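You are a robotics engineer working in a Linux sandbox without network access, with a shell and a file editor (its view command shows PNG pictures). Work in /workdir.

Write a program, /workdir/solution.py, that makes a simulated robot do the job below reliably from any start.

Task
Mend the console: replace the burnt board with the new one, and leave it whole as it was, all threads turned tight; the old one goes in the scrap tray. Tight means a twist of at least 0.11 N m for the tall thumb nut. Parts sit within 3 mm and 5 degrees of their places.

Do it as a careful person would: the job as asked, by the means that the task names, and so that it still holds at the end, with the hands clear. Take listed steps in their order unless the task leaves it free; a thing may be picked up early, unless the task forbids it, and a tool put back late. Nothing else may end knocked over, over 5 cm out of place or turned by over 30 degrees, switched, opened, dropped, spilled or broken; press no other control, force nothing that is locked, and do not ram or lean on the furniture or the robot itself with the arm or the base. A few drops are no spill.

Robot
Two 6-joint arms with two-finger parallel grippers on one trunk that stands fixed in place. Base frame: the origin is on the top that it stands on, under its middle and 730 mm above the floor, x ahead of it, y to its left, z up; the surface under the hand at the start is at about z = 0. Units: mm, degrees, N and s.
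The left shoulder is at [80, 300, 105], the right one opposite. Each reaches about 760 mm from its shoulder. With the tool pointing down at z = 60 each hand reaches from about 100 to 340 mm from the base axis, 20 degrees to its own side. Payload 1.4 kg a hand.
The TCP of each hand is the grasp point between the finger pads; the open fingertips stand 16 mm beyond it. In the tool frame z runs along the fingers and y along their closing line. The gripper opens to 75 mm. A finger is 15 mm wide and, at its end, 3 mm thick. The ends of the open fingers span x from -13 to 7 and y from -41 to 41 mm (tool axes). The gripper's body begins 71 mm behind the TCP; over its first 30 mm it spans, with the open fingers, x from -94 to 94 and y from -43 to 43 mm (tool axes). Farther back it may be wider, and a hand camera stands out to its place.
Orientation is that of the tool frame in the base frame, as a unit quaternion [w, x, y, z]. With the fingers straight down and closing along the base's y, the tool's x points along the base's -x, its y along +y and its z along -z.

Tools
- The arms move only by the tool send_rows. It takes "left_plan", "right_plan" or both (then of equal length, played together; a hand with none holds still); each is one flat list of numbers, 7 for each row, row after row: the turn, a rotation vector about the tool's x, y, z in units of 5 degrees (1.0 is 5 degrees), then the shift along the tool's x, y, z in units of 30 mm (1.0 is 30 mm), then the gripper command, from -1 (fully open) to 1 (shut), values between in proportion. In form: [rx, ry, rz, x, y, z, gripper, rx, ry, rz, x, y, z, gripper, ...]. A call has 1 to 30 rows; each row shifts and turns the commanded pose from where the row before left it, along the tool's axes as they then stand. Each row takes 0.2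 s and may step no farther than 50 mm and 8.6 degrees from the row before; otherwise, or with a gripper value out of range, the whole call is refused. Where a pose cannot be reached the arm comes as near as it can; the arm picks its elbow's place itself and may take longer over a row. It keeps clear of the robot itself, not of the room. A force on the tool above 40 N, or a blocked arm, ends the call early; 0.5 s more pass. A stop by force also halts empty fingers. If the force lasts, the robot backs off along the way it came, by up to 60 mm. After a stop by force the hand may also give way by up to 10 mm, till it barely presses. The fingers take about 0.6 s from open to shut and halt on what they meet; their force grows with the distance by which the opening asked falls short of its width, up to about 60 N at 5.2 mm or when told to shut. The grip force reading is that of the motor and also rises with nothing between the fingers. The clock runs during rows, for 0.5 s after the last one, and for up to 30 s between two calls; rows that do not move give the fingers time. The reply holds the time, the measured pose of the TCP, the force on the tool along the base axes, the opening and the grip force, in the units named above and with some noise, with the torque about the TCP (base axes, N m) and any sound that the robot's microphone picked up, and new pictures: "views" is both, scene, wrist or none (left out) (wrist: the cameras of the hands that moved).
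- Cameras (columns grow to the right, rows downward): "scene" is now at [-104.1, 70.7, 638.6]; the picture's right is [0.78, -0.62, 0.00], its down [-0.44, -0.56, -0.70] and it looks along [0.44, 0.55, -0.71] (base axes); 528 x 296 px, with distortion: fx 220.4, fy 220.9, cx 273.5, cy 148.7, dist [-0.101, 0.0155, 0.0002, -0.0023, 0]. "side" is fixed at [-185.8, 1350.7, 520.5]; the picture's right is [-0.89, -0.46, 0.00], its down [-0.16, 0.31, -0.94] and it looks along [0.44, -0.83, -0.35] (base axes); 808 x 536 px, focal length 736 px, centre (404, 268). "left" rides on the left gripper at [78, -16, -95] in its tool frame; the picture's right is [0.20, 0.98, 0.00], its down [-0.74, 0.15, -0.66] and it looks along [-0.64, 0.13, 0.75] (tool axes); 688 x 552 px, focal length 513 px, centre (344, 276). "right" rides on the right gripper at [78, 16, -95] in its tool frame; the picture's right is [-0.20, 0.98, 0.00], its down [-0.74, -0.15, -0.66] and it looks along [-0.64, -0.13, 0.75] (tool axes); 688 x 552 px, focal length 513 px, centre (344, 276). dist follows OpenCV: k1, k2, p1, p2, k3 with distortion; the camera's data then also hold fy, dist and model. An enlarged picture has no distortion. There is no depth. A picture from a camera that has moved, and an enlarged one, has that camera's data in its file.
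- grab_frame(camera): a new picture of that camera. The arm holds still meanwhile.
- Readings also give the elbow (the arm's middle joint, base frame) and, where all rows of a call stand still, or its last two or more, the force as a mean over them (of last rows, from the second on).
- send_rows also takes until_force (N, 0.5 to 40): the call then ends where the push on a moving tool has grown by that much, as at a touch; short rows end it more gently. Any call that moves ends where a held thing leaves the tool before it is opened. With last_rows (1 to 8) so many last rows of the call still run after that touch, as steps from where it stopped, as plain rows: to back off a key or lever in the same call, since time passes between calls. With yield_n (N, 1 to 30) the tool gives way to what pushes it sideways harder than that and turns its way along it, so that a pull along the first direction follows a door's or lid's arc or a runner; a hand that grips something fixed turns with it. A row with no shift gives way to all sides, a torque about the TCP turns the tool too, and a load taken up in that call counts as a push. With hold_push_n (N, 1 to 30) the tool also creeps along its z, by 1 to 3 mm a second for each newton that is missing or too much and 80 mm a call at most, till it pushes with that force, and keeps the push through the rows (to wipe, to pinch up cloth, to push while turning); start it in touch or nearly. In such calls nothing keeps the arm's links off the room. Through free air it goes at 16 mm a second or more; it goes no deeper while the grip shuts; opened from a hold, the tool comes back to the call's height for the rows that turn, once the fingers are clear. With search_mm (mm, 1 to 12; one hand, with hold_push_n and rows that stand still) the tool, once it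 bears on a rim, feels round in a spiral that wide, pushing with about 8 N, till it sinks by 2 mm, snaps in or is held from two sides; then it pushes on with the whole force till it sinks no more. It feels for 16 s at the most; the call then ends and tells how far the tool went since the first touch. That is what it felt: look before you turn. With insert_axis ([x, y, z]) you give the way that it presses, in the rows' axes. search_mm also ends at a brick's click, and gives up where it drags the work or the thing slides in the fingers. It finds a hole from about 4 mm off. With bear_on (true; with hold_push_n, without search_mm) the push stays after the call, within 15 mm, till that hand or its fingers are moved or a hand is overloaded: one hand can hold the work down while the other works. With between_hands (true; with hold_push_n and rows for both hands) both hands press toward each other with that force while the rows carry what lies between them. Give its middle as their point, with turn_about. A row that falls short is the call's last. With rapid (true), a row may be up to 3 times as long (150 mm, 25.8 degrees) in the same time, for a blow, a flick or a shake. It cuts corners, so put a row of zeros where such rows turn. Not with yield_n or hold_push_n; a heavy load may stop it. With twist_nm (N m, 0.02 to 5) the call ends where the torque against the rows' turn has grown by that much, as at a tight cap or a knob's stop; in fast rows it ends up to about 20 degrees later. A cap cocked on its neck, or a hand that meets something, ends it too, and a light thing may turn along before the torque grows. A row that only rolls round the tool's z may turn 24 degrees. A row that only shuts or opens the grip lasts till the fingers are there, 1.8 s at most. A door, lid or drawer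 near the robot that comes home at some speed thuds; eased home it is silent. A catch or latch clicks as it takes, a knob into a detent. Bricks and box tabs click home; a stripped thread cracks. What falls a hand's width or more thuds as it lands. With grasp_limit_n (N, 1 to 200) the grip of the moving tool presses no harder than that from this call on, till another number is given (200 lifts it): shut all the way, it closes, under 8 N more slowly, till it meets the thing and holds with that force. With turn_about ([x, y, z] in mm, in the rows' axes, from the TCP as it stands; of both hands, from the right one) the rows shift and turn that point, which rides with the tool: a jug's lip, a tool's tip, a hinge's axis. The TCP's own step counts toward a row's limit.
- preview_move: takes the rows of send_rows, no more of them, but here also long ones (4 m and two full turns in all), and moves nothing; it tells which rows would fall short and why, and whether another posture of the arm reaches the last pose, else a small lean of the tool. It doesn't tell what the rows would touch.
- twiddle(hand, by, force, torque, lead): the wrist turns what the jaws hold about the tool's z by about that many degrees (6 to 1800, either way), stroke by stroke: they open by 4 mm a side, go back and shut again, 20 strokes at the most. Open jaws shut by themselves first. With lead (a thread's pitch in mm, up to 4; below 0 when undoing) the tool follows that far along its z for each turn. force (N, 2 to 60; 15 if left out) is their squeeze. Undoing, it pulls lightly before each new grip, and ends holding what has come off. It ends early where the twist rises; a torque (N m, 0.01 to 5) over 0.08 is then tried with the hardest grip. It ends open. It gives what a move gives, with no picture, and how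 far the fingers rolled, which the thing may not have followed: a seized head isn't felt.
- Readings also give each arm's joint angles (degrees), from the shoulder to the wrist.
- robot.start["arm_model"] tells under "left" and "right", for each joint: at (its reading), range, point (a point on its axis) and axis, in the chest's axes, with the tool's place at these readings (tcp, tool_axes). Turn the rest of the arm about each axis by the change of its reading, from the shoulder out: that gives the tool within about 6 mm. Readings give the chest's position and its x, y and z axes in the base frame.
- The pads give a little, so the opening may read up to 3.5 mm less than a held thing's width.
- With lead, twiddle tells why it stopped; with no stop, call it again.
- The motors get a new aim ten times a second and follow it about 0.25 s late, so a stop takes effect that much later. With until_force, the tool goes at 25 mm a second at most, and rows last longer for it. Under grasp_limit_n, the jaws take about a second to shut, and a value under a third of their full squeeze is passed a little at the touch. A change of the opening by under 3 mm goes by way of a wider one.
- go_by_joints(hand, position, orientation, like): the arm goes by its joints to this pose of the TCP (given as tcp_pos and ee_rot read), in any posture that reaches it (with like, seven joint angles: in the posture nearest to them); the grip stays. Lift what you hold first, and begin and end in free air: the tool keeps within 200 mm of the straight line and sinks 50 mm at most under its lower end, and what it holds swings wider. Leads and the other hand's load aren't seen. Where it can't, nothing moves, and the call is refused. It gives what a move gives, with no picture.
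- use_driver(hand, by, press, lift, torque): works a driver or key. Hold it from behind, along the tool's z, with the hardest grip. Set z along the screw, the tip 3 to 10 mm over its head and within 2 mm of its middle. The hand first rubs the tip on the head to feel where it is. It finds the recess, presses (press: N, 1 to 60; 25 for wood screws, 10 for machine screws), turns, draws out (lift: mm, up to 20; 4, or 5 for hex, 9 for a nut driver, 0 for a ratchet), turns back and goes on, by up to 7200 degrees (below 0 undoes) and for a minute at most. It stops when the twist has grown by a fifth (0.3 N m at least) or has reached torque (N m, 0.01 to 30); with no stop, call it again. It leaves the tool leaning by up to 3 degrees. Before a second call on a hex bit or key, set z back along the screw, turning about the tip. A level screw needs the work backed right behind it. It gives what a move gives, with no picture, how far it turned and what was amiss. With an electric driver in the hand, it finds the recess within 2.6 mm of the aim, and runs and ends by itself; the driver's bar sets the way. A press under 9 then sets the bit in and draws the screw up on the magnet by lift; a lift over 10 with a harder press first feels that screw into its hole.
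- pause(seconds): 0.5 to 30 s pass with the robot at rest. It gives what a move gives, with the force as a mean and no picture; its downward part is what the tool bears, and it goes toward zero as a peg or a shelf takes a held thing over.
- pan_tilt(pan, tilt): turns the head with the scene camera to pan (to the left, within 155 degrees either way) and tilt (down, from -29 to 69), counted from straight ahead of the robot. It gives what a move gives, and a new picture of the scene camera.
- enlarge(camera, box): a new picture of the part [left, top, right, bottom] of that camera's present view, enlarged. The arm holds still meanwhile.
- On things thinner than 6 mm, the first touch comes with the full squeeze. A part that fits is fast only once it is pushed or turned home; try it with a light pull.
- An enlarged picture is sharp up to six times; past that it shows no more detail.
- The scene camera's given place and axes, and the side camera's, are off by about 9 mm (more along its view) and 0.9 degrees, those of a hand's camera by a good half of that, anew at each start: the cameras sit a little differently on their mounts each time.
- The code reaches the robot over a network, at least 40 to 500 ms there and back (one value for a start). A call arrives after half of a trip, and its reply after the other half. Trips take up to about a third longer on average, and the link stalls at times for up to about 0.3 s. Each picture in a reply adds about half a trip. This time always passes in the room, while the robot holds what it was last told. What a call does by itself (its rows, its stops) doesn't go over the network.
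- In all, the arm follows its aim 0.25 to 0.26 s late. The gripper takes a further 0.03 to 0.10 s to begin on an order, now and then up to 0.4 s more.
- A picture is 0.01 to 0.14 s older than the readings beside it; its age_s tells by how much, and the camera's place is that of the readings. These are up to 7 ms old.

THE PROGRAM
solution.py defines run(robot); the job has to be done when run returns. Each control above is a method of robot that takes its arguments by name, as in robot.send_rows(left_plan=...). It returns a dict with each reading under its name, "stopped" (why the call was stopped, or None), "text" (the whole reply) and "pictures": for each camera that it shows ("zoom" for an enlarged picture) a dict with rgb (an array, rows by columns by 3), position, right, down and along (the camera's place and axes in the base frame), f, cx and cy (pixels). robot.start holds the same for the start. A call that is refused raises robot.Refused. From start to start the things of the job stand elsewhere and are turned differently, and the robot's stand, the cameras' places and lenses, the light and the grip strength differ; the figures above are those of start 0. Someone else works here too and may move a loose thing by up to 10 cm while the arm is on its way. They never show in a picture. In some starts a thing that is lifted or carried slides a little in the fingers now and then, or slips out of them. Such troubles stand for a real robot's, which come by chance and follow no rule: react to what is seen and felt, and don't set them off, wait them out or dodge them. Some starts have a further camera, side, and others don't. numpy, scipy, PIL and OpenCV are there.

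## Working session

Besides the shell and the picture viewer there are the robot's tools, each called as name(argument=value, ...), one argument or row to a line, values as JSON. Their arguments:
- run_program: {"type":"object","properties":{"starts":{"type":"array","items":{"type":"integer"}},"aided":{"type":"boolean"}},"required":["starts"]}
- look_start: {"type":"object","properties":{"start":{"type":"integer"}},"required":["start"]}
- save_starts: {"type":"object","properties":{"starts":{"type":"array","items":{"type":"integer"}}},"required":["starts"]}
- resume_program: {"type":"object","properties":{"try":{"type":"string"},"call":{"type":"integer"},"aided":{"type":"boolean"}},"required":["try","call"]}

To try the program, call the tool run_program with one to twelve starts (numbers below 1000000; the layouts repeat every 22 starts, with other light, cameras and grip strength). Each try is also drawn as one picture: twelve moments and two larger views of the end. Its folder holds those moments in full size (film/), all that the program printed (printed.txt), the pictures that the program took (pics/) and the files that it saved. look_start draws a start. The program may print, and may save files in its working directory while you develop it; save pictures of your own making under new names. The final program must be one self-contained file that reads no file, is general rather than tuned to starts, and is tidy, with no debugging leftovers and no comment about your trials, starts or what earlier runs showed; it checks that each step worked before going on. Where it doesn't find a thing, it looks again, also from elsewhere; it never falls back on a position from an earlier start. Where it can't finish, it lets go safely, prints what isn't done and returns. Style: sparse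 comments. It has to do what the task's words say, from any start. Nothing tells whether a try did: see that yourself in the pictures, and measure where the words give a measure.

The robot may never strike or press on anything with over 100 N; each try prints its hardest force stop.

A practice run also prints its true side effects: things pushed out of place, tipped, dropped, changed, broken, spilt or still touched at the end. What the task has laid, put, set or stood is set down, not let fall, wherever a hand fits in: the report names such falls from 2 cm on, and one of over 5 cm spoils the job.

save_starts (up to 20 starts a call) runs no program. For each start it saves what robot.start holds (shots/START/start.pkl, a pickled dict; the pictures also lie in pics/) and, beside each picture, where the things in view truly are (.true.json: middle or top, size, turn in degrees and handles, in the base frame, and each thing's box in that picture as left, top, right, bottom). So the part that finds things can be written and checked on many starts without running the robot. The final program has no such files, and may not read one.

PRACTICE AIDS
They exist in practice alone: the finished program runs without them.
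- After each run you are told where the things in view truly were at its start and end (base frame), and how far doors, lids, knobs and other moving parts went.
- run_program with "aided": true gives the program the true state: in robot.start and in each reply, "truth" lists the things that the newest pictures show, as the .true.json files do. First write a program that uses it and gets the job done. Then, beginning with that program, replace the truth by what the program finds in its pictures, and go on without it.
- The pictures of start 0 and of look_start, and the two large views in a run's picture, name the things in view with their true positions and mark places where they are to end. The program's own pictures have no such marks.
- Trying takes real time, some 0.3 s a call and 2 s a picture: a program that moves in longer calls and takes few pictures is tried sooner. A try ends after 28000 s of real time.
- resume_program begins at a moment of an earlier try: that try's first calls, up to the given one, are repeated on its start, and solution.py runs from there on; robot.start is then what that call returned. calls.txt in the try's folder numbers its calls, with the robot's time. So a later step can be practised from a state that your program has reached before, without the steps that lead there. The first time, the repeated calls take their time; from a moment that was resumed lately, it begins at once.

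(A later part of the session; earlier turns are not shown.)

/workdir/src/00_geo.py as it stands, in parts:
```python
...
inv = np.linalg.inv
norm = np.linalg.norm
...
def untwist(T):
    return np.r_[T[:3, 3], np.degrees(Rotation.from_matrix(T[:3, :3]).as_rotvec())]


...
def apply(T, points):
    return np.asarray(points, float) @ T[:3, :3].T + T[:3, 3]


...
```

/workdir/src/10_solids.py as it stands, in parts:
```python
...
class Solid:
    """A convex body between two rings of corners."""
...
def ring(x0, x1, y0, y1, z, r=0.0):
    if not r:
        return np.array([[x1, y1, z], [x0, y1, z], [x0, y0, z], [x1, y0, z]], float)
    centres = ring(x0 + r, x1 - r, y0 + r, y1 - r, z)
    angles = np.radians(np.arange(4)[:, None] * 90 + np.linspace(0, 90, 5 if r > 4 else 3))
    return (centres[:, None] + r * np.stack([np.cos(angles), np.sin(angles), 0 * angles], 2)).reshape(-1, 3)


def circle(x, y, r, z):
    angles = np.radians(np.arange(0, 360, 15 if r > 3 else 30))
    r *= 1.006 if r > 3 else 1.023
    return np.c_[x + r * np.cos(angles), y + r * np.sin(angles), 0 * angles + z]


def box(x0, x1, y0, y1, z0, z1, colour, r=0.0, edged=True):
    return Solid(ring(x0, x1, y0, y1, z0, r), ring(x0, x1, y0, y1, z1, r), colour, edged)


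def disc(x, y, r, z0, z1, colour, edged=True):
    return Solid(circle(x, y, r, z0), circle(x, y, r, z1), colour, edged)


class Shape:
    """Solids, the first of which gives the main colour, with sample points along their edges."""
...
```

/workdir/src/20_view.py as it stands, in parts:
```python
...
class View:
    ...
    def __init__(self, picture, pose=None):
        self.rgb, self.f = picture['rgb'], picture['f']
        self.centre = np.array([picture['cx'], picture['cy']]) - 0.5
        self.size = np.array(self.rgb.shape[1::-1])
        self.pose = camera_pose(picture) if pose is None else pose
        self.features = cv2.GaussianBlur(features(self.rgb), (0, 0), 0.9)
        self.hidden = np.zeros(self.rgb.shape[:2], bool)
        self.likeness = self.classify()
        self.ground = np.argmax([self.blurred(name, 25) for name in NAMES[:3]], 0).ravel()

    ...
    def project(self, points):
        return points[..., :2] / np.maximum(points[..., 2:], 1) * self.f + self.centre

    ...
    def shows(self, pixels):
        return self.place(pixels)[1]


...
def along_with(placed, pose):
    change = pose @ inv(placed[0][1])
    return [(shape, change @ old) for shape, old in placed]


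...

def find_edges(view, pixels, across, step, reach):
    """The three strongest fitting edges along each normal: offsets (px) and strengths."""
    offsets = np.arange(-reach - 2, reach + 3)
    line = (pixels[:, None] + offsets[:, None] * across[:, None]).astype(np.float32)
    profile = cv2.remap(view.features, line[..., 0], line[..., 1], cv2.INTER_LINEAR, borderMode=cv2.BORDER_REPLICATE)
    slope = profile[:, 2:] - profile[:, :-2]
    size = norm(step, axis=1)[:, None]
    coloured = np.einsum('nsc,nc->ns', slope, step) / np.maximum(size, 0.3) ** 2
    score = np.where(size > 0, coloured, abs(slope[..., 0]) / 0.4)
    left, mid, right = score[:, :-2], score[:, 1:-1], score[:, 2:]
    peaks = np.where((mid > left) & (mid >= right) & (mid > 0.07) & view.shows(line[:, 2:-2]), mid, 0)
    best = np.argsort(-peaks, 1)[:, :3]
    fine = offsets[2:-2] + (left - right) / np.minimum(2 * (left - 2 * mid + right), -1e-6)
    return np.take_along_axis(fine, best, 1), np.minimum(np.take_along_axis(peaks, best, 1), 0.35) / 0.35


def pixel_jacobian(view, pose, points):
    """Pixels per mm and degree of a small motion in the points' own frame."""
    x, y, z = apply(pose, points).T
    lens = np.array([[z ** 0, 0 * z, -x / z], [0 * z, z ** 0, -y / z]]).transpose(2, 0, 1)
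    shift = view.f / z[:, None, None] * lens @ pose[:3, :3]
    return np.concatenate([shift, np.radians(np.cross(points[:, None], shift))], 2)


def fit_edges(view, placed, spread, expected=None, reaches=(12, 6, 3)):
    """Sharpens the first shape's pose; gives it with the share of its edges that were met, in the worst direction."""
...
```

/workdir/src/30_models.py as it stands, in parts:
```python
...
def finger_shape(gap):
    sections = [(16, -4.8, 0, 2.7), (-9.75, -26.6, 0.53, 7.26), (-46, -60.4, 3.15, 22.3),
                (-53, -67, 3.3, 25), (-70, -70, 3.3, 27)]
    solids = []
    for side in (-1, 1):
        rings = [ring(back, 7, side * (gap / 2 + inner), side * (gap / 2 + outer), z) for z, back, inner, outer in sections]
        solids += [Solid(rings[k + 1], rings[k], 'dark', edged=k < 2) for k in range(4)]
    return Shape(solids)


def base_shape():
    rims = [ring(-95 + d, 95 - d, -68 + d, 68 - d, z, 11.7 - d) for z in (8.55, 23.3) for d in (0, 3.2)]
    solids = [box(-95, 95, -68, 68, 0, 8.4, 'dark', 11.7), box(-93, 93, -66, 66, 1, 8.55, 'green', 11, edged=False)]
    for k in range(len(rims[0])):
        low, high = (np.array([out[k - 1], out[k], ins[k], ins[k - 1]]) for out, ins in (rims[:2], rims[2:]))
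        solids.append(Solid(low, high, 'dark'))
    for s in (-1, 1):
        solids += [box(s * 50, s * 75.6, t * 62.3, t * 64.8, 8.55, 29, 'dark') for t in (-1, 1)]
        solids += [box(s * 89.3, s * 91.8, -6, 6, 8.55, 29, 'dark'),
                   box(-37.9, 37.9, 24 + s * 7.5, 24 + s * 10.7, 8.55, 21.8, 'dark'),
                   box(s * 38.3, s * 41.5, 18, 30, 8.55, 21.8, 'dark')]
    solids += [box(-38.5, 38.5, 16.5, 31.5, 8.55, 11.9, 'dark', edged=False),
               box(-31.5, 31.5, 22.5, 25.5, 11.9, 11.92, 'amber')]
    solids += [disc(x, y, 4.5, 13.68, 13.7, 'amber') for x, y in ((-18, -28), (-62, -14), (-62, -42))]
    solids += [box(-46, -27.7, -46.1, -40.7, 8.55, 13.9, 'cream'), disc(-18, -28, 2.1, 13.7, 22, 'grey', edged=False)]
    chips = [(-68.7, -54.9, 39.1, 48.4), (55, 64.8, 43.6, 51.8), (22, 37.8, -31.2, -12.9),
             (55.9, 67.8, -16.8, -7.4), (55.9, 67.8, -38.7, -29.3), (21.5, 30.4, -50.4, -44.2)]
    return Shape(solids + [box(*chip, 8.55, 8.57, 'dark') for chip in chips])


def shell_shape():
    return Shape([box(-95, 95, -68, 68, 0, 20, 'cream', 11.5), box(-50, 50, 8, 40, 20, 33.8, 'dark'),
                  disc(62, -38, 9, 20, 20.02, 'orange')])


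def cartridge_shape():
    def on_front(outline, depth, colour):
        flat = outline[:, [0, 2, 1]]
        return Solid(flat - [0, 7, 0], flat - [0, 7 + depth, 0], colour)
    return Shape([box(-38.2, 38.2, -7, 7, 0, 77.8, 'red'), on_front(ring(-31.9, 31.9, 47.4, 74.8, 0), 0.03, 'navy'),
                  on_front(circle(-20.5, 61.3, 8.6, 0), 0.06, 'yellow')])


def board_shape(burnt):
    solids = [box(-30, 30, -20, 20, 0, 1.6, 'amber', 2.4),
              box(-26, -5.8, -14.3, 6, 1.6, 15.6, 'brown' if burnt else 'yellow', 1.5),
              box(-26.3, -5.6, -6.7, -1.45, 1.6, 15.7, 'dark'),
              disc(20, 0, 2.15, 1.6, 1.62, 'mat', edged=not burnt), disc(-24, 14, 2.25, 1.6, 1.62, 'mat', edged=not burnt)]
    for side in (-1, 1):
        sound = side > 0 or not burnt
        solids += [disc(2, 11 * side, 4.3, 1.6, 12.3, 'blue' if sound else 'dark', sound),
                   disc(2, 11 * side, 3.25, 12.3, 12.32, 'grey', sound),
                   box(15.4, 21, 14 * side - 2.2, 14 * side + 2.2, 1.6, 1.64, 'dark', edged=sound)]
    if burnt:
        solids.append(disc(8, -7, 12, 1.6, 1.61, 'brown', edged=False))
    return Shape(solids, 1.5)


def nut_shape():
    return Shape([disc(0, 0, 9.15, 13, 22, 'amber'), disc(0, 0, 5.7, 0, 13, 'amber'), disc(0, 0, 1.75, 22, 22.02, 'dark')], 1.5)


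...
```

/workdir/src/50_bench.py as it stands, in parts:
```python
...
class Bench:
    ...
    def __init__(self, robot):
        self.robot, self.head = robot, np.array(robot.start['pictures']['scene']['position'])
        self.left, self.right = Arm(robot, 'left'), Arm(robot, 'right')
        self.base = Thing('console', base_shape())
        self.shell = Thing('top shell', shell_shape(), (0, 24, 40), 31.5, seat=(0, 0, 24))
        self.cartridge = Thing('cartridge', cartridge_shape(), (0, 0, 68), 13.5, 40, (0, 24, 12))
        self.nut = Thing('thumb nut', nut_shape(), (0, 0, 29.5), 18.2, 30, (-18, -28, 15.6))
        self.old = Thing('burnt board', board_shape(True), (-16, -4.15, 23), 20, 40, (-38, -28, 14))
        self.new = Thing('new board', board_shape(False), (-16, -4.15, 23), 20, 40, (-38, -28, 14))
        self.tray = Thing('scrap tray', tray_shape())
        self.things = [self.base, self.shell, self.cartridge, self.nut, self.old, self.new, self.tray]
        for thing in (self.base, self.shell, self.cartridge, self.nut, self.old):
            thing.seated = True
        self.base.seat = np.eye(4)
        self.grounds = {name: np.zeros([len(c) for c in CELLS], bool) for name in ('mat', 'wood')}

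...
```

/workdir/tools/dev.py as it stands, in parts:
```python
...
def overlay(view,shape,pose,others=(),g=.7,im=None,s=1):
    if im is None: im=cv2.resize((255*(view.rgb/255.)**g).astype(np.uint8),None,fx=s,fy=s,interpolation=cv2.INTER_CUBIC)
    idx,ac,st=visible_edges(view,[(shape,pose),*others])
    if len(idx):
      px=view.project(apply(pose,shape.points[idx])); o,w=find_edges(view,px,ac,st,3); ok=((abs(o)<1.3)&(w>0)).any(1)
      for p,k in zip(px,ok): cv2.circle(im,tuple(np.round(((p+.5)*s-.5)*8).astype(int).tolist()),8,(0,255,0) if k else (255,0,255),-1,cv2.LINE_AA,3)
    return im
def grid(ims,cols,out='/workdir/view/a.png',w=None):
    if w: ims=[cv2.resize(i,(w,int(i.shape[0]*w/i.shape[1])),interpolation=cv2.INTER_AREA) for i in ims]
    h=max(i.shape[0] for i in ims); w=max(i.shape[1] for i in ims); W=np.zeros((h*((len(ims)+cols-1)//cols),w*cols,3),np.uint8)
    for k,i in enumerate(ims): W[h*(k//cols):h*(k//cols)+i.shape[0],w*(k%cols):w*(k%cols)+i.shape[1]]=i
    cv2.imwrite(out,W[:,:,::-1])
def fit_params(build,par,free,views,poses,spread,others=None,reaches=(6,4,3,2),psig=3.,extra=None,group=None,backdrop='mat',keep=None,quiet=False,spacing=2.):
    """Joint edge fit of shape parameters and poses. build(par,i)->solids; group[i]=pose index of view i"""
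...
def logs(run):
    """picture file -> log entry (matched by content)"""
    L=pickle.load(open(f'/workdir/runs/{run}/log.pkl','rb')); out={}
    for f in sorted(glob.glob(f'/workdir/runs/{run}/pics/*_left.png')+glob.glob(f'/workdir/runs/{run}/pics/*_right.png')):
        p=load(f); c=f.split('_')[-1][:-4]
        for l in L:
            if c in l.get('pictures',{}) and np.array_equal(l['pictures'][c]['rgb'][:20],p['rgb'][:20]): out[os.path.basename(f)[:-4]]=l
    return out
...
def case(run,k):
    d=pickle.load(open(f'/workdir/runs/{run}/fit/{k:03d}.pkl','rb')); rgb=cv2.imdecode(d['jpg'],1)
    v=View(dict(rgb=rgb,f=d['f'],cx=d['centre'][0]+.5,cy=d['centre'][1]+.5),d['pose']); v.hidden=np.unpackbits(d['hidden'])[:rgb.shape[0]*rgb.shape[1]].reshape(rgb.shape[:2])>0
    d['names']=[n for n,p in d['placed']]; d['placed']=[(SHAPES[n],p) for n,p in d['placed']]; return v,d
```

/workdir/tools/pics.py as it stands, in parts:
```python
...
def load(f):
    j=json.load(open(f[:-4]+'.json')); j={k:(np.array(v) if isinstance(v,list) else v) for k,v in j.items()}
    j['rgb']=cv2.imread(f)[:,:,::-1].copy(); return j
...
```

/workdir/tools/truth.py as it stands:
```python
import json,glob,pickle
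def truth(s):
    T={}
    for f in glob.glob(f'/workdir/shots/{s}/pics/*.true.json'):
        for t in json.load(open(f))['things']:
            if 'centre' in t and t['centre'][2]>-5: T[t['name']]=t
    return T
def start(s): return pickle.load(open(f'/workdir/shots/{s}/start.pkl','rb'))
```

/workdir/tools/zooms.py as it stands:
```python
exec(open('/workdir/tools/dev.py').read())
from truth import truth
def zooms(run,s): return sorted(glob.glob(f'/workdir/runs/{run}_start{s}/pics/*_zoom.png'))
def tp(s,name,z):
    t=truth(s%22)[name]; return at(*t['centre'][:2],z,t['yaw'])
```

```bash
cd /workdir; export OMP_NUM_THREADS=1; python3 - <<'E'
import re
p='src/20_view.py'; s=open(p).read()
s=s.replace("""        self.hidden = np.zeros(self.rgb.shape[:2], bool)
        self.likeness""","""        self.light = cv2.GaussianBlur(np.float32(self.rgb / 255) ** 2.2, (0, 0), 0.7)
        self.hidden = np.zeros(self.rgb.shape[:2], bool)
        self.likeness""")
a=s.index("def find_edges"); b=s.index("def pixel_jacobian")
s=s[:a]+'''def sample(image, pixels):
    x, y = pixels.reshape(len(pixels), -1, 2).astype(np.float32).transpose(2, 0, 1)
    return cv2.remap(image, x, y, cv2.INTER_LINEAR, borderMode=cv2.BORDER_REPLICATE).reshape(*pixels.shape[:-1], 3)


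def find_edges(view, pixels, across, step, reach):
    """The three strongest fitting edges along each normal: offsets (px) and strengths."""
    offsets = np.arange(-reach - 2, reach + 3)
    line = pixels[:, None] + offsets[:, None] * across[:, None]
    profile = sample(view.features, line)
    slope = profile[:, 2:] - profile[:, :-2]
    size = norm(step, axis=1)[:, None]
    coloured = np.einsum('nsc,nc->ns', slope, step) / np.maximum(size, 0.3) ** 2
    score = np.where(size > 0, coloured, abs(slope[..., 0]) / 0.4)
    left, mid, right = score[:, :-2], score[:, 1:-1], score[:, 2:]
    peaks = np.where((mid > left) & (mid >= right) & (mid > 0.07) & view.shows(line[:, 2:-2]), mid, 0)
    best = np.argsort(-peaks, 1)[:, :3]
    found, window = offsets[2:-2][best], np.arange(-3, 4)
    for _ in range(2):  # blur moves an edge unless it is measured in linear light
        light = sample(view.light, pixels[:, None, None] + (found[..., None] + window)[..., None] * across[:, None, None])
        rise = np.einsum('nksc,nkc->nks', np.diff(light, axis=2), light[:, :, -2] - light[:, :, 1]).clip(0) ** 2
        found = found + rise @ (window[1:] - 0.5) / (rise.sum(2) + 1e-20)
    return found, np.minimum(np.take_along_axis(peaks, best, 1), 0.35) / 0.35


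'''+s[b:]
open(p,'w').write(s)
p='src/30_models.py'; s=open(p).read()
a=s.index("def board_shape"); b=s.index("def nut_shape")
s=s[:a]+'''def board_shape(burnt):
    solids = [box(-30, 30, -20, 20, 1.58, 1.6, 'amber', 2.2),
              box(-26, -6, -14, 6, 1.6, 15.5, 'brown' if burnt else 'yellow', 1.2),
              box(-26.2, -5.8, -7, -1, 1.6, 15.6, 'dark'),
              box(-29.95, 29.95, -19.95, 19.95, 0, 1.58, 'dark', 2.2, edged=False)]
    for side in (-1, 1):
        sound = side > 0 or not burnt
        solids += [disc(2, 11 * side, 4.2, 1.6, 12.1, 'blue' if sound else 'dark', sound),
                   disc(2, 11 * side, 3.35, 12.1, 12.12, 'grey', sound),
                   box(14.8, 21.2, 14 * side - 1.9, 14 * side + 1.9, 1.6, 1.64, 'dark', edged=sound)]
    if burnt:
        solids.append(disc(8, -7, 12, 1.6, 1.61, 'brown', edged=False))
    return Shape(solids, 1.5)


'''+s[b:]
open(p,'w').write(s)
E
cat > tools/refit.py <<'E'
exec(open('/workdir/tools/zooms.py').read())
def cases(name,runs,n=8,cond=lambda d:True,minshare=.55):
    out=[]
    for run in runs:
        fs=[]
        for f in sorted(glob.glob(f'/workdir/runs/{run}/fit/*.pkl')):
            d=pickle.load(open(f,'rb'))
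            if d['placed'][0][0]==name and d['found'] is not None and d['share']>minshare and cond(d): fs.append(int(f[-7:-4]))
        for i in sorted(set(np.linspace(0,len(fs)-1,min(n,len(fs))).round().astype(int))) if fs else []:
            v,d=case(run,fs[i]); d['id']=(run,fs[i]); out.append((v,d))
    return out
def refit(build,par,C,free=None,spread=[5,5,5,3,3,3],mates=True,**k):
    others=(lambda i,P:along_with(C[i][1]['placed'],P)[1:]) if mates else None
    return fit_params(build,par,free or list(par),[v for v,d in C],[d['found'] for v,d in C],spread,others=others,reaches=(4,3,2,2),**k)
R=[f'021_start{k}' for k in (101,102,103,106,109,12,20)]
E
cat > /tmp/g.py <<'E'
exec(open('/workdir/tools/refit.py').read())
def base(p,i):
    rims = [ring(-p['hx'] + d, p['hx'] - d, -p['hy'] + d, p['hy'] - d, z, p['r'] - d) for z in (p['pcb'], p['rim']) for d in (0, p['wall'])]
    solids = [box(-p['hx'],p['hx'],-p['hy'],p['hy'], p['z0'], p['pcb']-.15, 'dark', p['r']), box(-93, 93, -66, 66, 2, p['pcb'], 'green', 11, edged=False)]
    for k in range(len(rims[0])):
        low, high = (np.array([out[k - 1], out[k], ins[k], ins[k - 1]]) for out, ins in (rims[:2], rims[2:]))
        solids.append(Solid(low, high, 'dark'))
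    z=p['pcb']
    for s in (-1, 1):
        solids += [box(s * p['t0'], s * p['t1'], t * p['ty'], t * 64.8, z, p['th'], 'dark') for t in (-1, 1)]
        solids += [box(s * p['ex'], s * 91.8, -p['ey'], p['ey'], z, p['th'], 'dark'),
                   box(-p['cx'], p['cx'], 24 + s * 7.5, 24 + s * p['cy'], z, p['ch'], 'dark'),
                   box(s * 38.3, s * p['gx'], 24-p['gy'], 24+p['gy'], z, p['ch'], 'dark')]
    solids += [box(-38.5, 38.5, 16.5, 31.5, z, p['sz'], 'dark', edged=False), box(-p['sx'], p['sx'], 24-p['sy'], 24+p['sy'], p['sz'], p['sz']+.02, 'amber')]
    solids += [disc(x, y, p['br'], p['bz']-.02, p['bz'], 'amber') for x, y in ((-18, -28), (-62, -14), (-62, -42))]
    solids += [box(p['w0'],p['w1'],p['w2'],p['w3'], z, p['wz'], 'cream'), disc(-18, -28, 2.1, 13.7, 22, 'grey', edged=False)]
    return solids + [box(*[p[f'c{i}{j}'] for j in range(4)], z, z+.02, 'dark') for i in range(6)]
par=dict(hx=95,hy=68,r=11.7,pcb=8.55,rim=23.3,wall=3.2,z0=0,t0=50,t1=75.6,ty=62.3,th=29,ex=89.3,ey=6,cx=37.9,cy=10.7,ch=21.8,gx=41.5,gy=6,sz=11.9,sx=31.5,sy=1.5,br=4.5,bz=13.7,w0=-46,w1=-27.7,w2=-46.1,w3=-40.7,wz=13.9)
for i,c in enumerate([(-68.7, -54.9, 39.1, 48.4), (55, 64.8, 43.6, 51.8), (22, 37.8, -31.2, -12.9),(55.9, 67.8, -16.8, -7.4), (55.9, 67.8, -38.7, -29.3), (21.5, 30.4, -50.4, -44.2)]):
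    for j in range(4): par[f'c{i}{j}']=c[j]
C=cases('console',R,9); print(len(C))
q,P=refit(base,par,C,[k for k in par if k not in('hx','z0')])
D=np.array([untwist(inv(d['found'])@p) for (v,d),p in zip(C,P)]); print(D.mean(0),D.std(0))
E
python3 /tmp/g.py
```

```text
63
hy=68.01(0.02), r=11.21(0.07), pcb=8.46(0.34), rim=24.14(0.34), wall=3.13(0.02), t0=49.82(0.05), t1=75.90(0.08), ty=62.46(0.02), th=28.91(0.34), ex=89.38(0.04), ey=6.10(0.05), cx=37.93(0.03), cy=10.68(0.01), ch=22.31(0.34), gx=41.64(0.03), gy=5.94(0.02), sz=12.42(0.34), sx=31.02(0.04), sy=1.07(0.01), br=4.03(0.11), bz=14.24(0.45), w0=-46.00(3.00), w1=-27.70(3.00), w2=-46.10(3.00), w3=-40.70(3.00), wz=13.90(3.00), c00=-69.04(0.05), c01=-54.72(0.03), c02=39.67(0.03), c03=48.65(0.03), c10=54.83(0.07), c11=66.23(0.08), c12=44.14(0.04), c13=51.95(0.05), c20=21.91(0.04), c21=38.84(0.05), c22=-31.01(0.03), c23=-12.89(0.03), c30=55.83(0.07), c31=69.17(0.08), c32=-16.45(0.04), c33=-7.34(0.05), c40=55.86(0.07), c41=69.02(0.07), c42=-38.58(0.04), c43=-29.49(0.04), c50=21.73(0.07), c51=31.06(0.09), c52=-51.49(0.05), c53=-44.56(0.04)
share [0.83 0.8  0.75 0.75 0.77 0.76 0.77 0.75 0.78 0.85 0.86 0.85 0.77 0.78 0.68 0.7  0.69 0.88 0.81 0.79 0.79 0.79 0.8  0.8  0.73 0.71 0.7  0.72 0.69 0.68 0.83 0.9  0.63 0.6  0.62 0.91 0.62 0.65 0.66
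 0.65 0.66 0.68 0.65 0.68 0.65 0.81 0.77 0.78 0.8  0.8  0.79 0.79 0.78 0.79 0.78 0.79 0.78 0.79 0.8  0.78 0.79 0.78 0.69]
[ 0.01  0.04 -0.81 -0.01  0.02 -0.05] [0.24 0.18 0.36 0.19 0.19 0.08]
```

```bash
cd /workdir; export OMP_NUM_THREADS=1; python3 - <<'E'
p='src/30_models.py'; s=open(p).read()
a=s.index("def base_shape"); b=s.index("def shell_shape")
s=s[:a]+'''def base_shape():
    floor = 8.3
    rims = [ring(-95 + d, 95 - d, -68 + d, 68 - d, z, 11.2 - d) for z in (floor, 24) for d in (0, 3.1)]
    solids = [box(-95, 95, -68, 68, 0, floor - 0.15, 'dark', 11.2), box(-93, 93, -66, 66, 1, floor, 'green', 11, edged=False)]
    for k in range(len(rims[0])):
        low, high = (np.array([out[k - 1], out[k], ins[k], ins[k - 1]]) for out, ins in (rims[:2], rims[2:]))
        solids.append(Solid(low, high, 'dark'))
    for s in (-1, 1):
        solids += [box(s * 50, s * 76, t * 62.5, t * 64.8, floor, 28.8, 'dark') for t in (-1, 1)]
        solids += [box(s * 89.4, s * 91.8, -6, 6, floor, 28.8, 'dark'),
                   box(-38, 38, 24 + s * 7.5, 24 + s * 10.7, floor, 22.1, 'dark'),
                   box(s * 38.3, s * 41.6, 18, 30, floor, 22.1, 'dark')]
    solids += [box(-38.5, 38.5, 16.5, 31.5, floor, 12.2, 'dark', edged=False), box(-31, 31, 23, 25, 12.2, 12.22, 'amber'),
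               box(-46, -27.7, -46.1, -40.7, floor, 13.9, 'cream', edged=False), disc(-18, -28, 2.1, 14, 22, 'grey', edged=False)]
    solids += [disc(x, y, 4, 13.98, 14, 'amber') for x, y in ((-18, -28), (-62, -14), (-62, -42))]
    chips = [(-69, -54.8, 39.6, 48.6), (54.9, 66.1, 44.1, 51.9), (22, 39, -31, -13),
             (55.9, 69.1, -16.5, -7.4), (55.9, 69.1, -38.6, -29.5), (21.8, 31.1, -51.5, -44.5)]
    return Shape(solids + [box(*chip, floor, floor + 0.02, 'dark') for chip in chips])


'''+s[b:]
open(p,'w').write(s)
E
cat > /tmp/g.py <<'E'
exec(open('/workdir/tools/refit.py').read())
def rep(C,P):
    D=np.array([untwist(inv(d['found'])@p) for (v,d),p in zip(C,P)]); print(D.mean(0),D.std(0))
def shell(p,i): return [box(-95,95,-p['hy'],p['hy'],0,p['h'],'cream',p['r']),box(-p['cx'],p['cx'],24-p['cy'],24+p['cy'],p['h'],p['ch'],'dark'),disc(p['bx'],p['by'],p['br'],p['h'],p['h']+p['bh'],'orange')]
C=cases('top shell',R,6); q,P=refit(shell,dict(hy=68,h=20,r=11.5,cx=50,cy=16,ch=33.8,bx=62,by=-38,br=9,bh=.02),C,['hy','h','r','cx','cy','ch','bx','by','br']); rep(C,P)
ims=[overlay(v,Shape(shell(q,0)),p,along_with(d['placed'],p)[1:]) for (v,d),p in list(zip(C,P))[:6:2]]
def cart(p,i):
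    def on_front(outline, depth, colour):
        flat = outline[:, [0, 2, 1]]
        return Solid(flat - [0, p['t'], 0], flat - [0, p['t'] + depth, 0], colour)
    return [box(-38,38,-p['t'],p['t'],0,p['h'],'red'),on_front(ring(-p['lx'],p['lx'],p['l0'],p['l1'],0),.03,'navy'),on_front(circle(p['sx'],p['sz'],p['sr'],0),.06,'yellow')]
C=cases('cartridge',R,6); q,P=refit(cart,dict(t=7,h=78,lx=31.9,l0=47.4,l1=74.8,sx=-20.5,sz=61.3,sr=8.6),C); rep(C,P)
ims+=[overlay(v,Shape(cart(q,0)),p,along_with(d['placed'],p)[1:]) for (v,d),p in list(zip(C,P))[:6:2]]
grid(ims,3,'/workdir/view/a.jpg',w=560)
def nut(p,i): return [disc(0,0,9,p['z'],22,'amber'),disc(0,0,p['r'],0,p['z'],'amber'),disc(0,0,p['h'],22,22.02,'dark')]
C=cases('thumb nut',R,8,minshare=.5); q,P=refit(nut,dict(z=13,r=5.7,h=1.75),C,spread=[5,5,5,.3,.3,1],spacing=1.); rep(C,P)
ims=[]
for (v,d),p in list(zip(C,P))[:32:2]:
    c=v.project(apply(p,np.array([0,0,12.]))).astype(int); x0,y0=max(c[0]-65,0),max(c[1]-65,0); s=3
    ims.append(overlay(v,Shape(nut(q,0),1.),p,s=s,g=1)[y0*s:(y0+130)*s,x0*s:(x0+130)*s])
grid(ims,4,'/workdir/view/b.jpg')
E
python3 /tmp/g.py
```

```text
hy=68.12(0.03), h=19.41(0.73), r=11.50(0.12), cx=50.33(0.04), cy=16.12(0.01), ch=33.20(0.73), bx=62.36(0.04), by=-38.37(0.03), br=9.20(0.02)
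share [0.98 0.98 0.94 0.99 0.99 0.95 0.96 0.91 0.9  0.89 0.99 0.98 0.96 0.96 0.92 0.89 0.95 0.96 0.95 0.95 0.95 0.93 0.92 0.93 0.87 0.96 0.95 0.83 0.94 0.94 0.97 0.96 0.95 0.94 0.95 0.96 0.99 1.   0.98
 0.94 0.86 0.96]
[-0.01 -0.08 -0.08 -0.07 -0.   -0.  ] [0.5  0.12 0.23 0.09 0.16 0.02]
t=6.96(0.02), h=81.18(0.65), lx=31.94(0.41), l0=47.40(3.00), l1=76.48(0.86), sx=-19.65(1.95), sz=62.13(1.14), sr=8.71(1.65)
share [0.8  0.77 0.74 0.55 0.6  0.58 0.56 0.77 0.9  0.77 0.71 0.83 0.91 0.79]
[ 0.24  0.11 -2.82  0.05 -0.11  0.07] [0.81 0.64 0.55 0.42 0.57 0.09]
z=13.76(0.19), r=5.71(0.03), h=2.22(0.02)
share [0.76 0.78 0.72 0.74 0.7  0.7  0.72 0.82 0.65 0.65 0.65 0.73 0.73 0.61 0.53 0.62 0.84 0.6  0.54 0.62 0.72 0.64 0.8  0.62 0.74 0.76]
[-1.51  0.56  3.37 -0.02 -0.05  0.06] [0.94 1.12 1.04 0.1  0.14 0.23]
```

View /workdir/view/a.jpg

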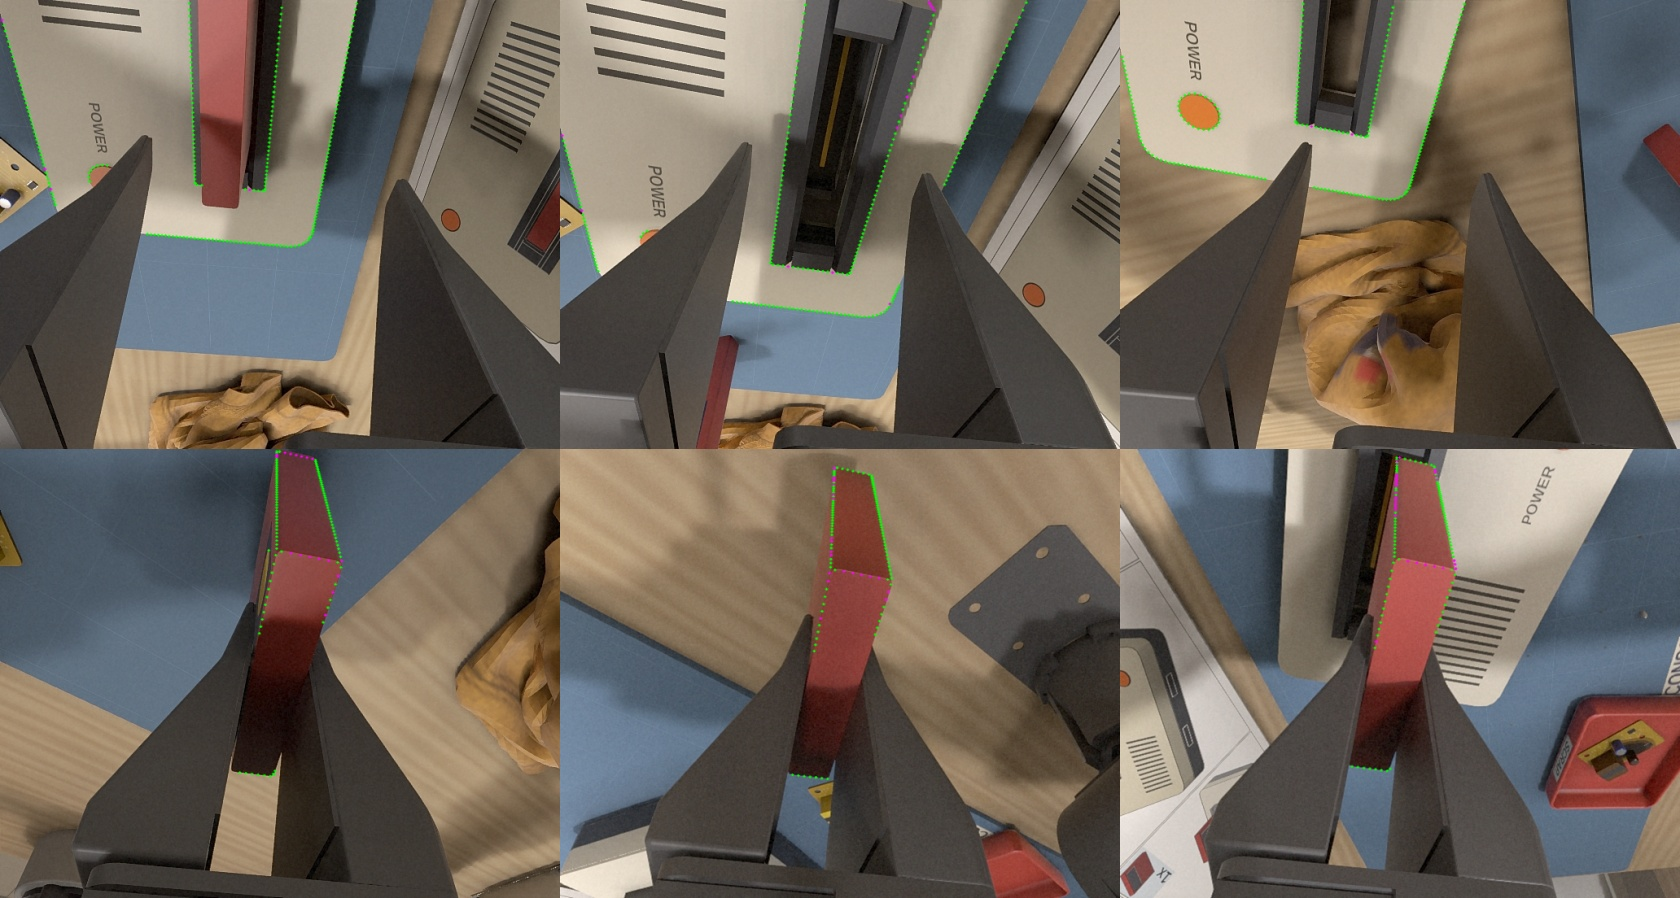

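View /workdir/view/b.jpg

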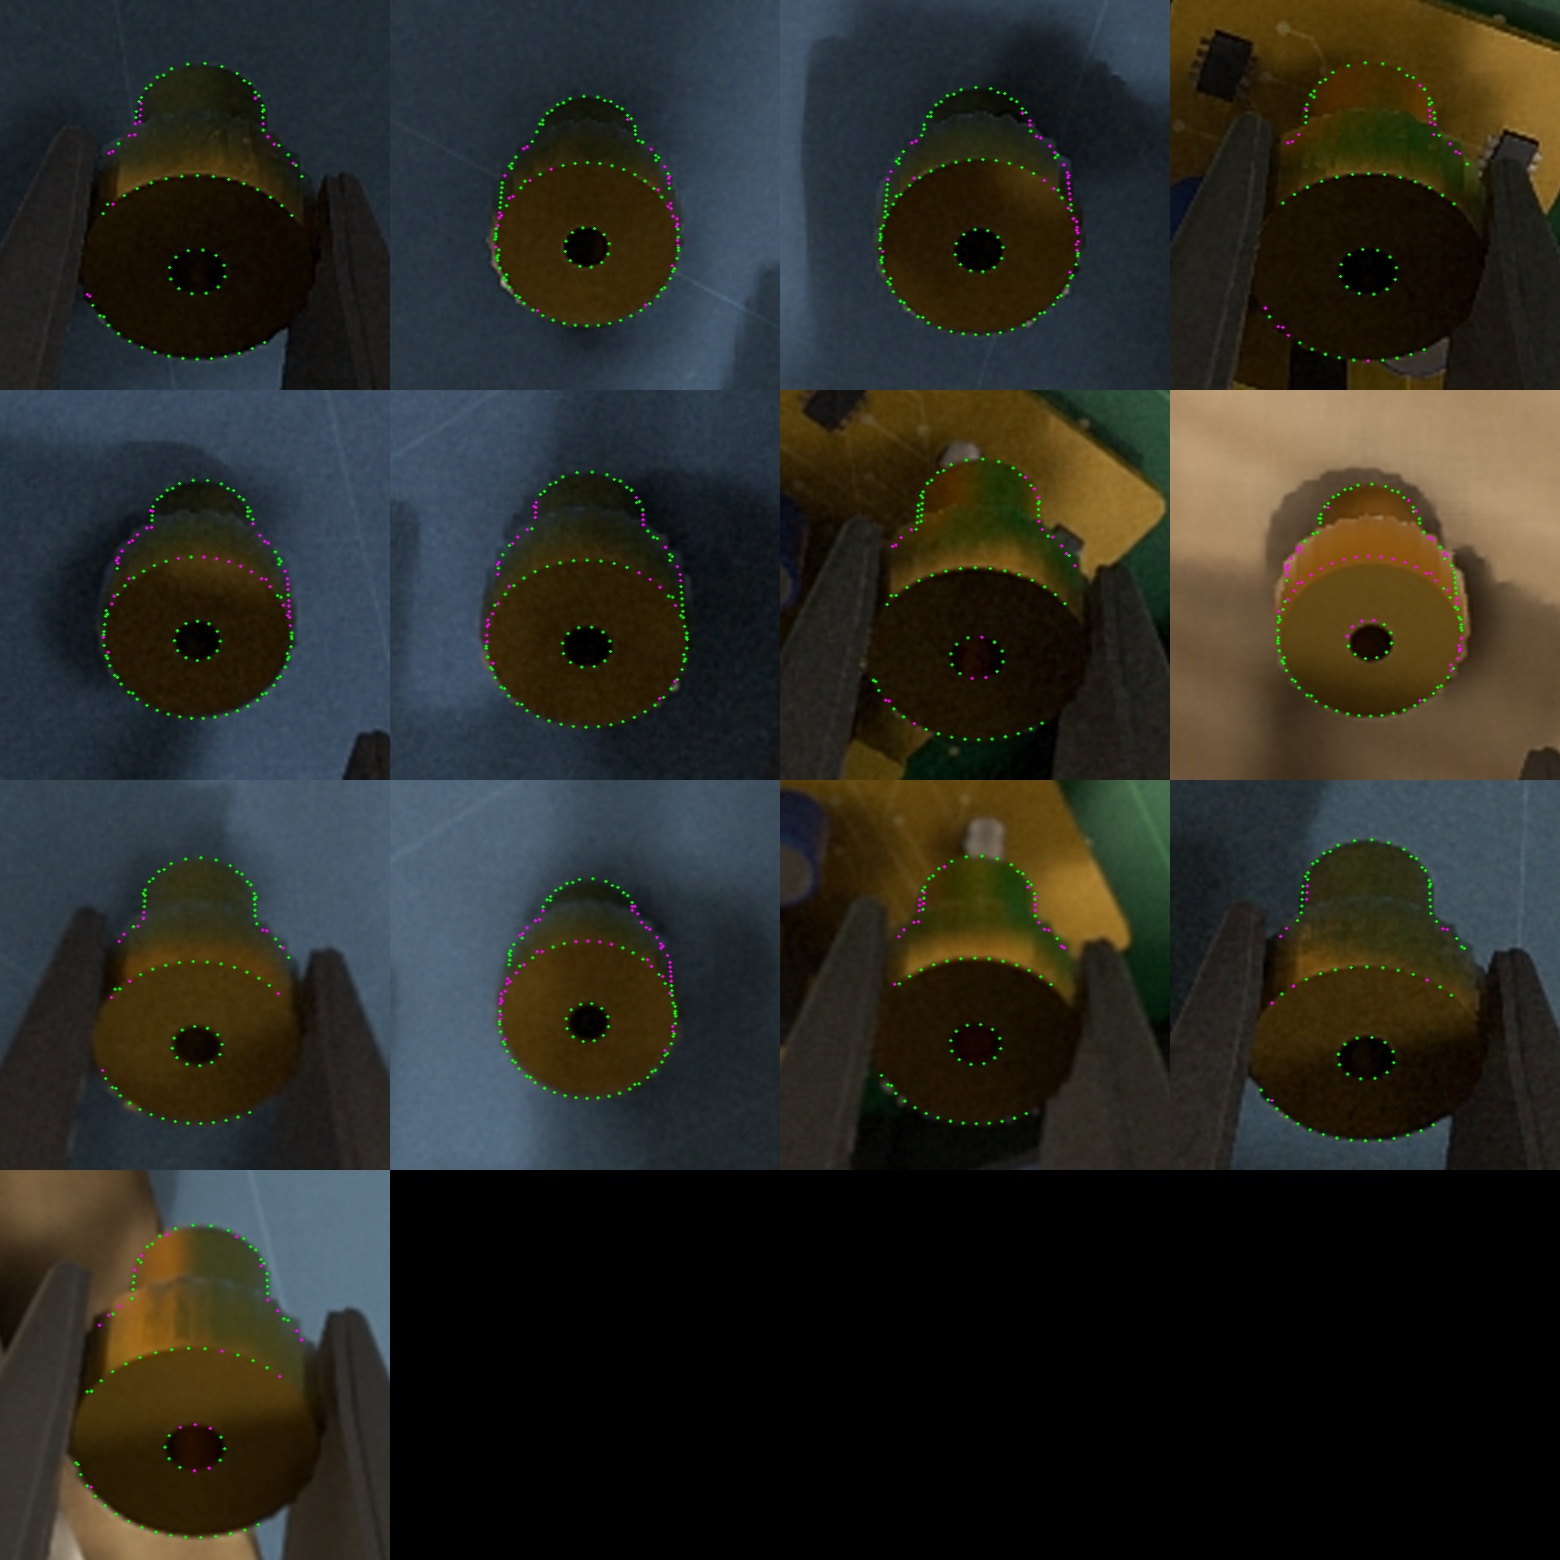

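```bash
cd /workdir; export OMP_NUM_THREADS=1; cat > /tmp/g.py <<'E'
exec(open('/workdir/tools/refit.py').read())
def nut(p,i): return [disc(0,0,p['R'],21.98,22,'amber'),disc(0,0,p['R']-.05,13,21.98,'amber',edged=False),disc(0,0,p['r'],0,13,'amber'),disc(0,0,p['h'],22,22.02,'dark')]
def nut(p,i): return [disc(0,0,p['R'],p['z'],22,'amber'),disc(0,0,p['r'],0,p['z'],'amber'),disc(0,0,p['h'],22,22.02,'dark')]
keep=lambda P:(P[:,2]>21.9)|(P[:,2]<.1)
for run in R:
    C=cases('console',[run],12,cond=lambda d:any(n=='thumb nut' for n,p in d['placed']))
    V=[];P=[];O=[]
    for v,d in C:
        b,s=fit_edges(v,along_with(d['placed'],d['found']),[3,3,3,1,1,1],reaches=(4,3)); pl=along_with(d['placed'],b); k=d['names'].index('thumb nut')
        V.append(v);P.append(pl[k][1]);O.append(pl[:k]+pl[k+1:])
    q,Q=fit_params(nut,dict(R=9,r=5.7,h=2.2,z=13.5),['R','r','h'],V,P,[.05,.05,3,.05,.05,.05],others=lambda i,p:O[i],reaches=(8,4,3,2,2),keep=keep,quiet=True,spacing=1.)
    print(run,{k:round(float(x),2) for k,x in q.items()},np.array([untwist(inv(a)@b)[2] for a,b in zip(P,Q)]).round(1))
# fingers
def fing(p,gap):
    sections = [(16, p['b0'], 0, p['o0']), (p['z1'], p['b1'], p['i1'], p['o1']), (-46, p['b2'], p['i2'], p['o2']),(-53, -67, 3.3, 25), (-70, -70, 3.3, 27)]
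    solids = []
    for side in (-1, 1):
        rings = [ring(back, 7, side * (gap / 2 + inner), side * (gap / 2 + outer), z) for z, back, inner, outer in sections]
        solids += [Solid(rings[k + 1], rings[k], 'dark', edged=k < 2) for k in range(4)]
    return solids
V=[];P=[];G=[]
for run in R:
    L=pickle.load(open(f'/workdir/runs/{run}/log.pkl','rb')); st=pickle.load(open(f'/workdir/runs/{run}/state1.pkl','rb')); M=inv(st[0]['left']['mount'])
    fs=sorted(glob.glob(f'/workdir/runs/{run}/fit/*.pkl'))
    txt=open(f'/workdir/runs/{run}/log.txt').read().split('\n'); gap=75; sel={}
    for l in txt:
        if ' gap ' in l: gap=float(l.split()[-1])
        if 'fit#' in l and 'see' not in l and (gap>73 or 49<gap<52.5 or 37.5<gap<40.5): sel.setdefault(round(gap/5),[]).append((int(l.split('fit#')[1].split()[0]),gap))
    g=len(P); P.append(M)
    for lst in sel.values():
        for k,gap in lst[:2]:
            if run.endswith('t12') and k>26: continue
            v,d=case(run,k); v.hidden[:]=False; v.hidden[-40:]=True; V.append(v); G.append((g,round(gap,1)))
par=dict(b0=-4.8,o0=2.7,z1=-9.75,b1=-26.6,i1=.53,o1=7.26,b2=-60.4,i2=3.15,o2=22.3)
q,Q=fit_params(fing,par,list(par),V,P,[3,3,3,.35,.35,.35],extra=[g[1] for g in G],group=[g[0] for g in G],reaches=(4,3,2,2))
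print(np.array([untwist(a@inv(b)) for a,b in zip(P,Q)])); print(np.array([untwist(inv(a)@b) for a,b in zip(P,Q)]).mean(0))
pickle.dump((R,Q),open('/tmp/mounts.pkl','wb'))
E
python3 /tmp/g.py
```

```text
021_start101 {'R': 9.2, 'r': 6.08, 'h': 2.27, 'z': 13.5} [ 0.7  0.5  0.5  0.5  0.5  0.5  0.4  0.  -0.   0.1 -0.  -0. ]
021_start102 {'R': 9.18, 'r': 6.07, 'h': 2.3, 'z': 13.5} [ 0.6  0.4  0.4  0.4  0.4  0.4  0.1  0.1  0.  -0.   0.   0. ]
021_start103 {'R': 9.15, 'r': 6.06, 'h': 2.27, 'z': 13.5} [0.7 0.5 0.4 0.5 0.4 0.5 0.5 0.5 0.4 0.4 0.4 0.4]
021_start106 {'R': 9.13, 'r': 5.92, 'h': 2.28, 'z': 13.5} [0.1 0.3 0.2 0.2 0.3 0.3 0.2 0.2 0.2 0.2 0.2 0. ]
021_start109 {'R': 9.14, 'r': 5.88, 'h': 2.27, 'z': 13.5} [0.2 0.4 0.4 0.3 0.2 0.3 0.4 0.3 0.4 0.3 0.4 0.2]
021_start12 {'R': 9.2, 'r': 6.05, 'h': 2.27, 'z': 13.5} [0.2 0.4 0.2 0.2 0.2 0.3 0.3 0.2 0.2 0.2 0.2 0.2]
021_start20 {'R': 9.14, 'r': 6.06, 'h': 2.25, 'z': 13.5} [0.7 0.4 0.4 0.3 0.5 0.4 0.4 0.4 0.4 0.4 0.4 0.4]
b0=-5.35(0.12), o0=2.80(0.04), z1=-10.31(0.11), b1=-26.82(0.15), i1=0.45(0.04), o1=7.38(0.05), b2=-60.99(0.47), i2=3.25(0.10), o2=22.30(0.08)
share [0.97 0.98 0.9  0.83 0.8  0.76 0.81 0.8  0.85 0.72 0.75 0.75 0.93 0.89 0.95 0.82 0.78 0.75 0.92 0.81 0.88 0.66 0.59 0.58 0.89 0.79 0.81 0.73 0.62 0.58 0.98 0.96 0.98 0.8  0.81 0.78 0.88 0.93 0.9
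 0.88 0.83 0.82]
[[ 0.85 -0.05  0.01 -0.03 -0.35  0.07]
 [-0.35  0.12 -0.18 -0.04  0.13 -0.08]
 [-0.57 -0.3  -0.11 -0.2   0.21 -0.1 ]
 [ 0.34 -0.03 -0.54 -0.23 -0.15 -0.01]
 [ 0.2   0.09 -0.18 -0.01 -0.09 -0.01]
 [ 0.21 -0.08  0.03 -0.11 -0.12 -0.06]
 [ 0.4   0.19 -0.24 -0.03 -0.16  0.08]]
[ 0.03 -0.02  0.26 -0.05  0.1  -0.04]
```

```bash
cd /workdir; export OMP_NUM_THREADS=1; python3 - <<'E'
p='src/30_models.py'; s=open(p).read()
s=s.replace("""[(16, -4.8, 0, 2.7), (-9.75, -26.6, 0.53, 7.26), (-46, -60.4, 3.15, 22.3),""","""[(16, -5.3, 0, 2.8), (-10.3, -26.8, 0.45, 7.4), (-46, -61, 3.25, 22.3),""")
s=s.replace("""box(-50, 50, 8, 40, 20, 33.8, 'dark'),
                  disc(62, -38, 9, 20, 20.02, 'orange')""","""box(-50.3, 50.3, 7.9, 40.1, 20, 33.8, 'dark'),
                  disc(62.3, -38.3, 9.2, 20, 20.02, 'orange')""")
s=s.replace("""Shape([disc(0, 0, 9.15, 13, 22, 'amber'), disc(0, 0, 5.7, 0, 13, 'amber'), disc(0, 0, 1.75, 22, 22.02, 'dark')], 1.5)""","""Shape([disc(0, 0, 9.16, 13, 22, 'amber'), disc(0, 0, 6, 0, 13, 'amber'), disc(0, 0, 2.27, 22, 22.02, 'dark')], 1)""")
open(p,'w').write(s)
E
cat > /tmp/g.py <<'E'
exec(open('/workdir/tools/refit.py').read())
def cart(p,i):
    def on_front(outline, depth, colour):
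        flat = outline[:, [0, 2, 1]]
        return Solid(flat - [0, p['t'], 0], flat - [0, p['t'] + depth, 0], colour)
    return [box(-p['w'],p['w'],-p['t'],p['t'],p['z0'],p['h'],'red',p['r']),on_front(ring(-p['lx'],p['lx'],p['l0'],p['l1'],0),.03,'navy'),on_front(circle(p['sx'],p['sz'],p['sr'],0),.06,'yellow')]
par=dict(w=38,t=7,h=78,z0=0,r=1.5,lx=31.9,l0=47.4,l1=74.8,sx=-20.5,sz=61.3,sr=8.6)
C=cases('top shell',R+['021_start5'],12,cond=lambda d:any(n=='cartridge' for n,p in d['placed']))
V=[];P=[];O=[]
for v,d in C:
    b,s=fit_edges(v,along_with(d['placed'],d['found']),[3,3,3,1,1,1],reaches=(4,3)); pl=along_with(d['placed'],b); k=d['names'].index('cartridge')
    V.append(v);P.append(pl[k][1]);O.append(pl[:k]+pl[k+1:])
q,Q=fit_params(cart,par,['w','t','h','r'],V,P,[.3,.3,.05,.3,.2,.2],others=lambda i,p:O[i],reaches=(8,4,3,2,2))
C=cases('cartridge',R,8); q,P=refit(cart,q,C,['z0','t','r'])
ims=[]
for (v,d),p in list(zip(C,P))[:8:2]:
    c=v.project(apply(p,np.array([0,0,39.]))).astype(int); x0=max(c[0]-100,0); s=2
    ims.append(overlay(v,Shape(cart(q,0)),p,along_with(d['placed'],p)[1:],s=s,g=.8)[:880,x0*s:(x0+200)*s])
grid(ims,4,'/workdir/view/a.jpg')
E
python3 /tmp/g.py
```

```text
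w=38.07(0.05), t=7.00(0.01), h=77.78(0.10), r=1.38(0.05)
share [1.   0.83 0.86 0.84 0.93 0.88 0.88 0.76 0.86 0.83 0.84 0.67 0.93 0.93 0.91 0.84 0.77 0.84 0.73 0.81 0.85 0.92 0.83]
z0=0.84(0.94), t=6.97(0.02), r=1.42(0.05)
share [0.97 0.86 0.96 0.91 0.84 0.85 0.77 0.7  0.63 0.87 0.98 0.88 0.97 0.98 0.86 0.79]
```

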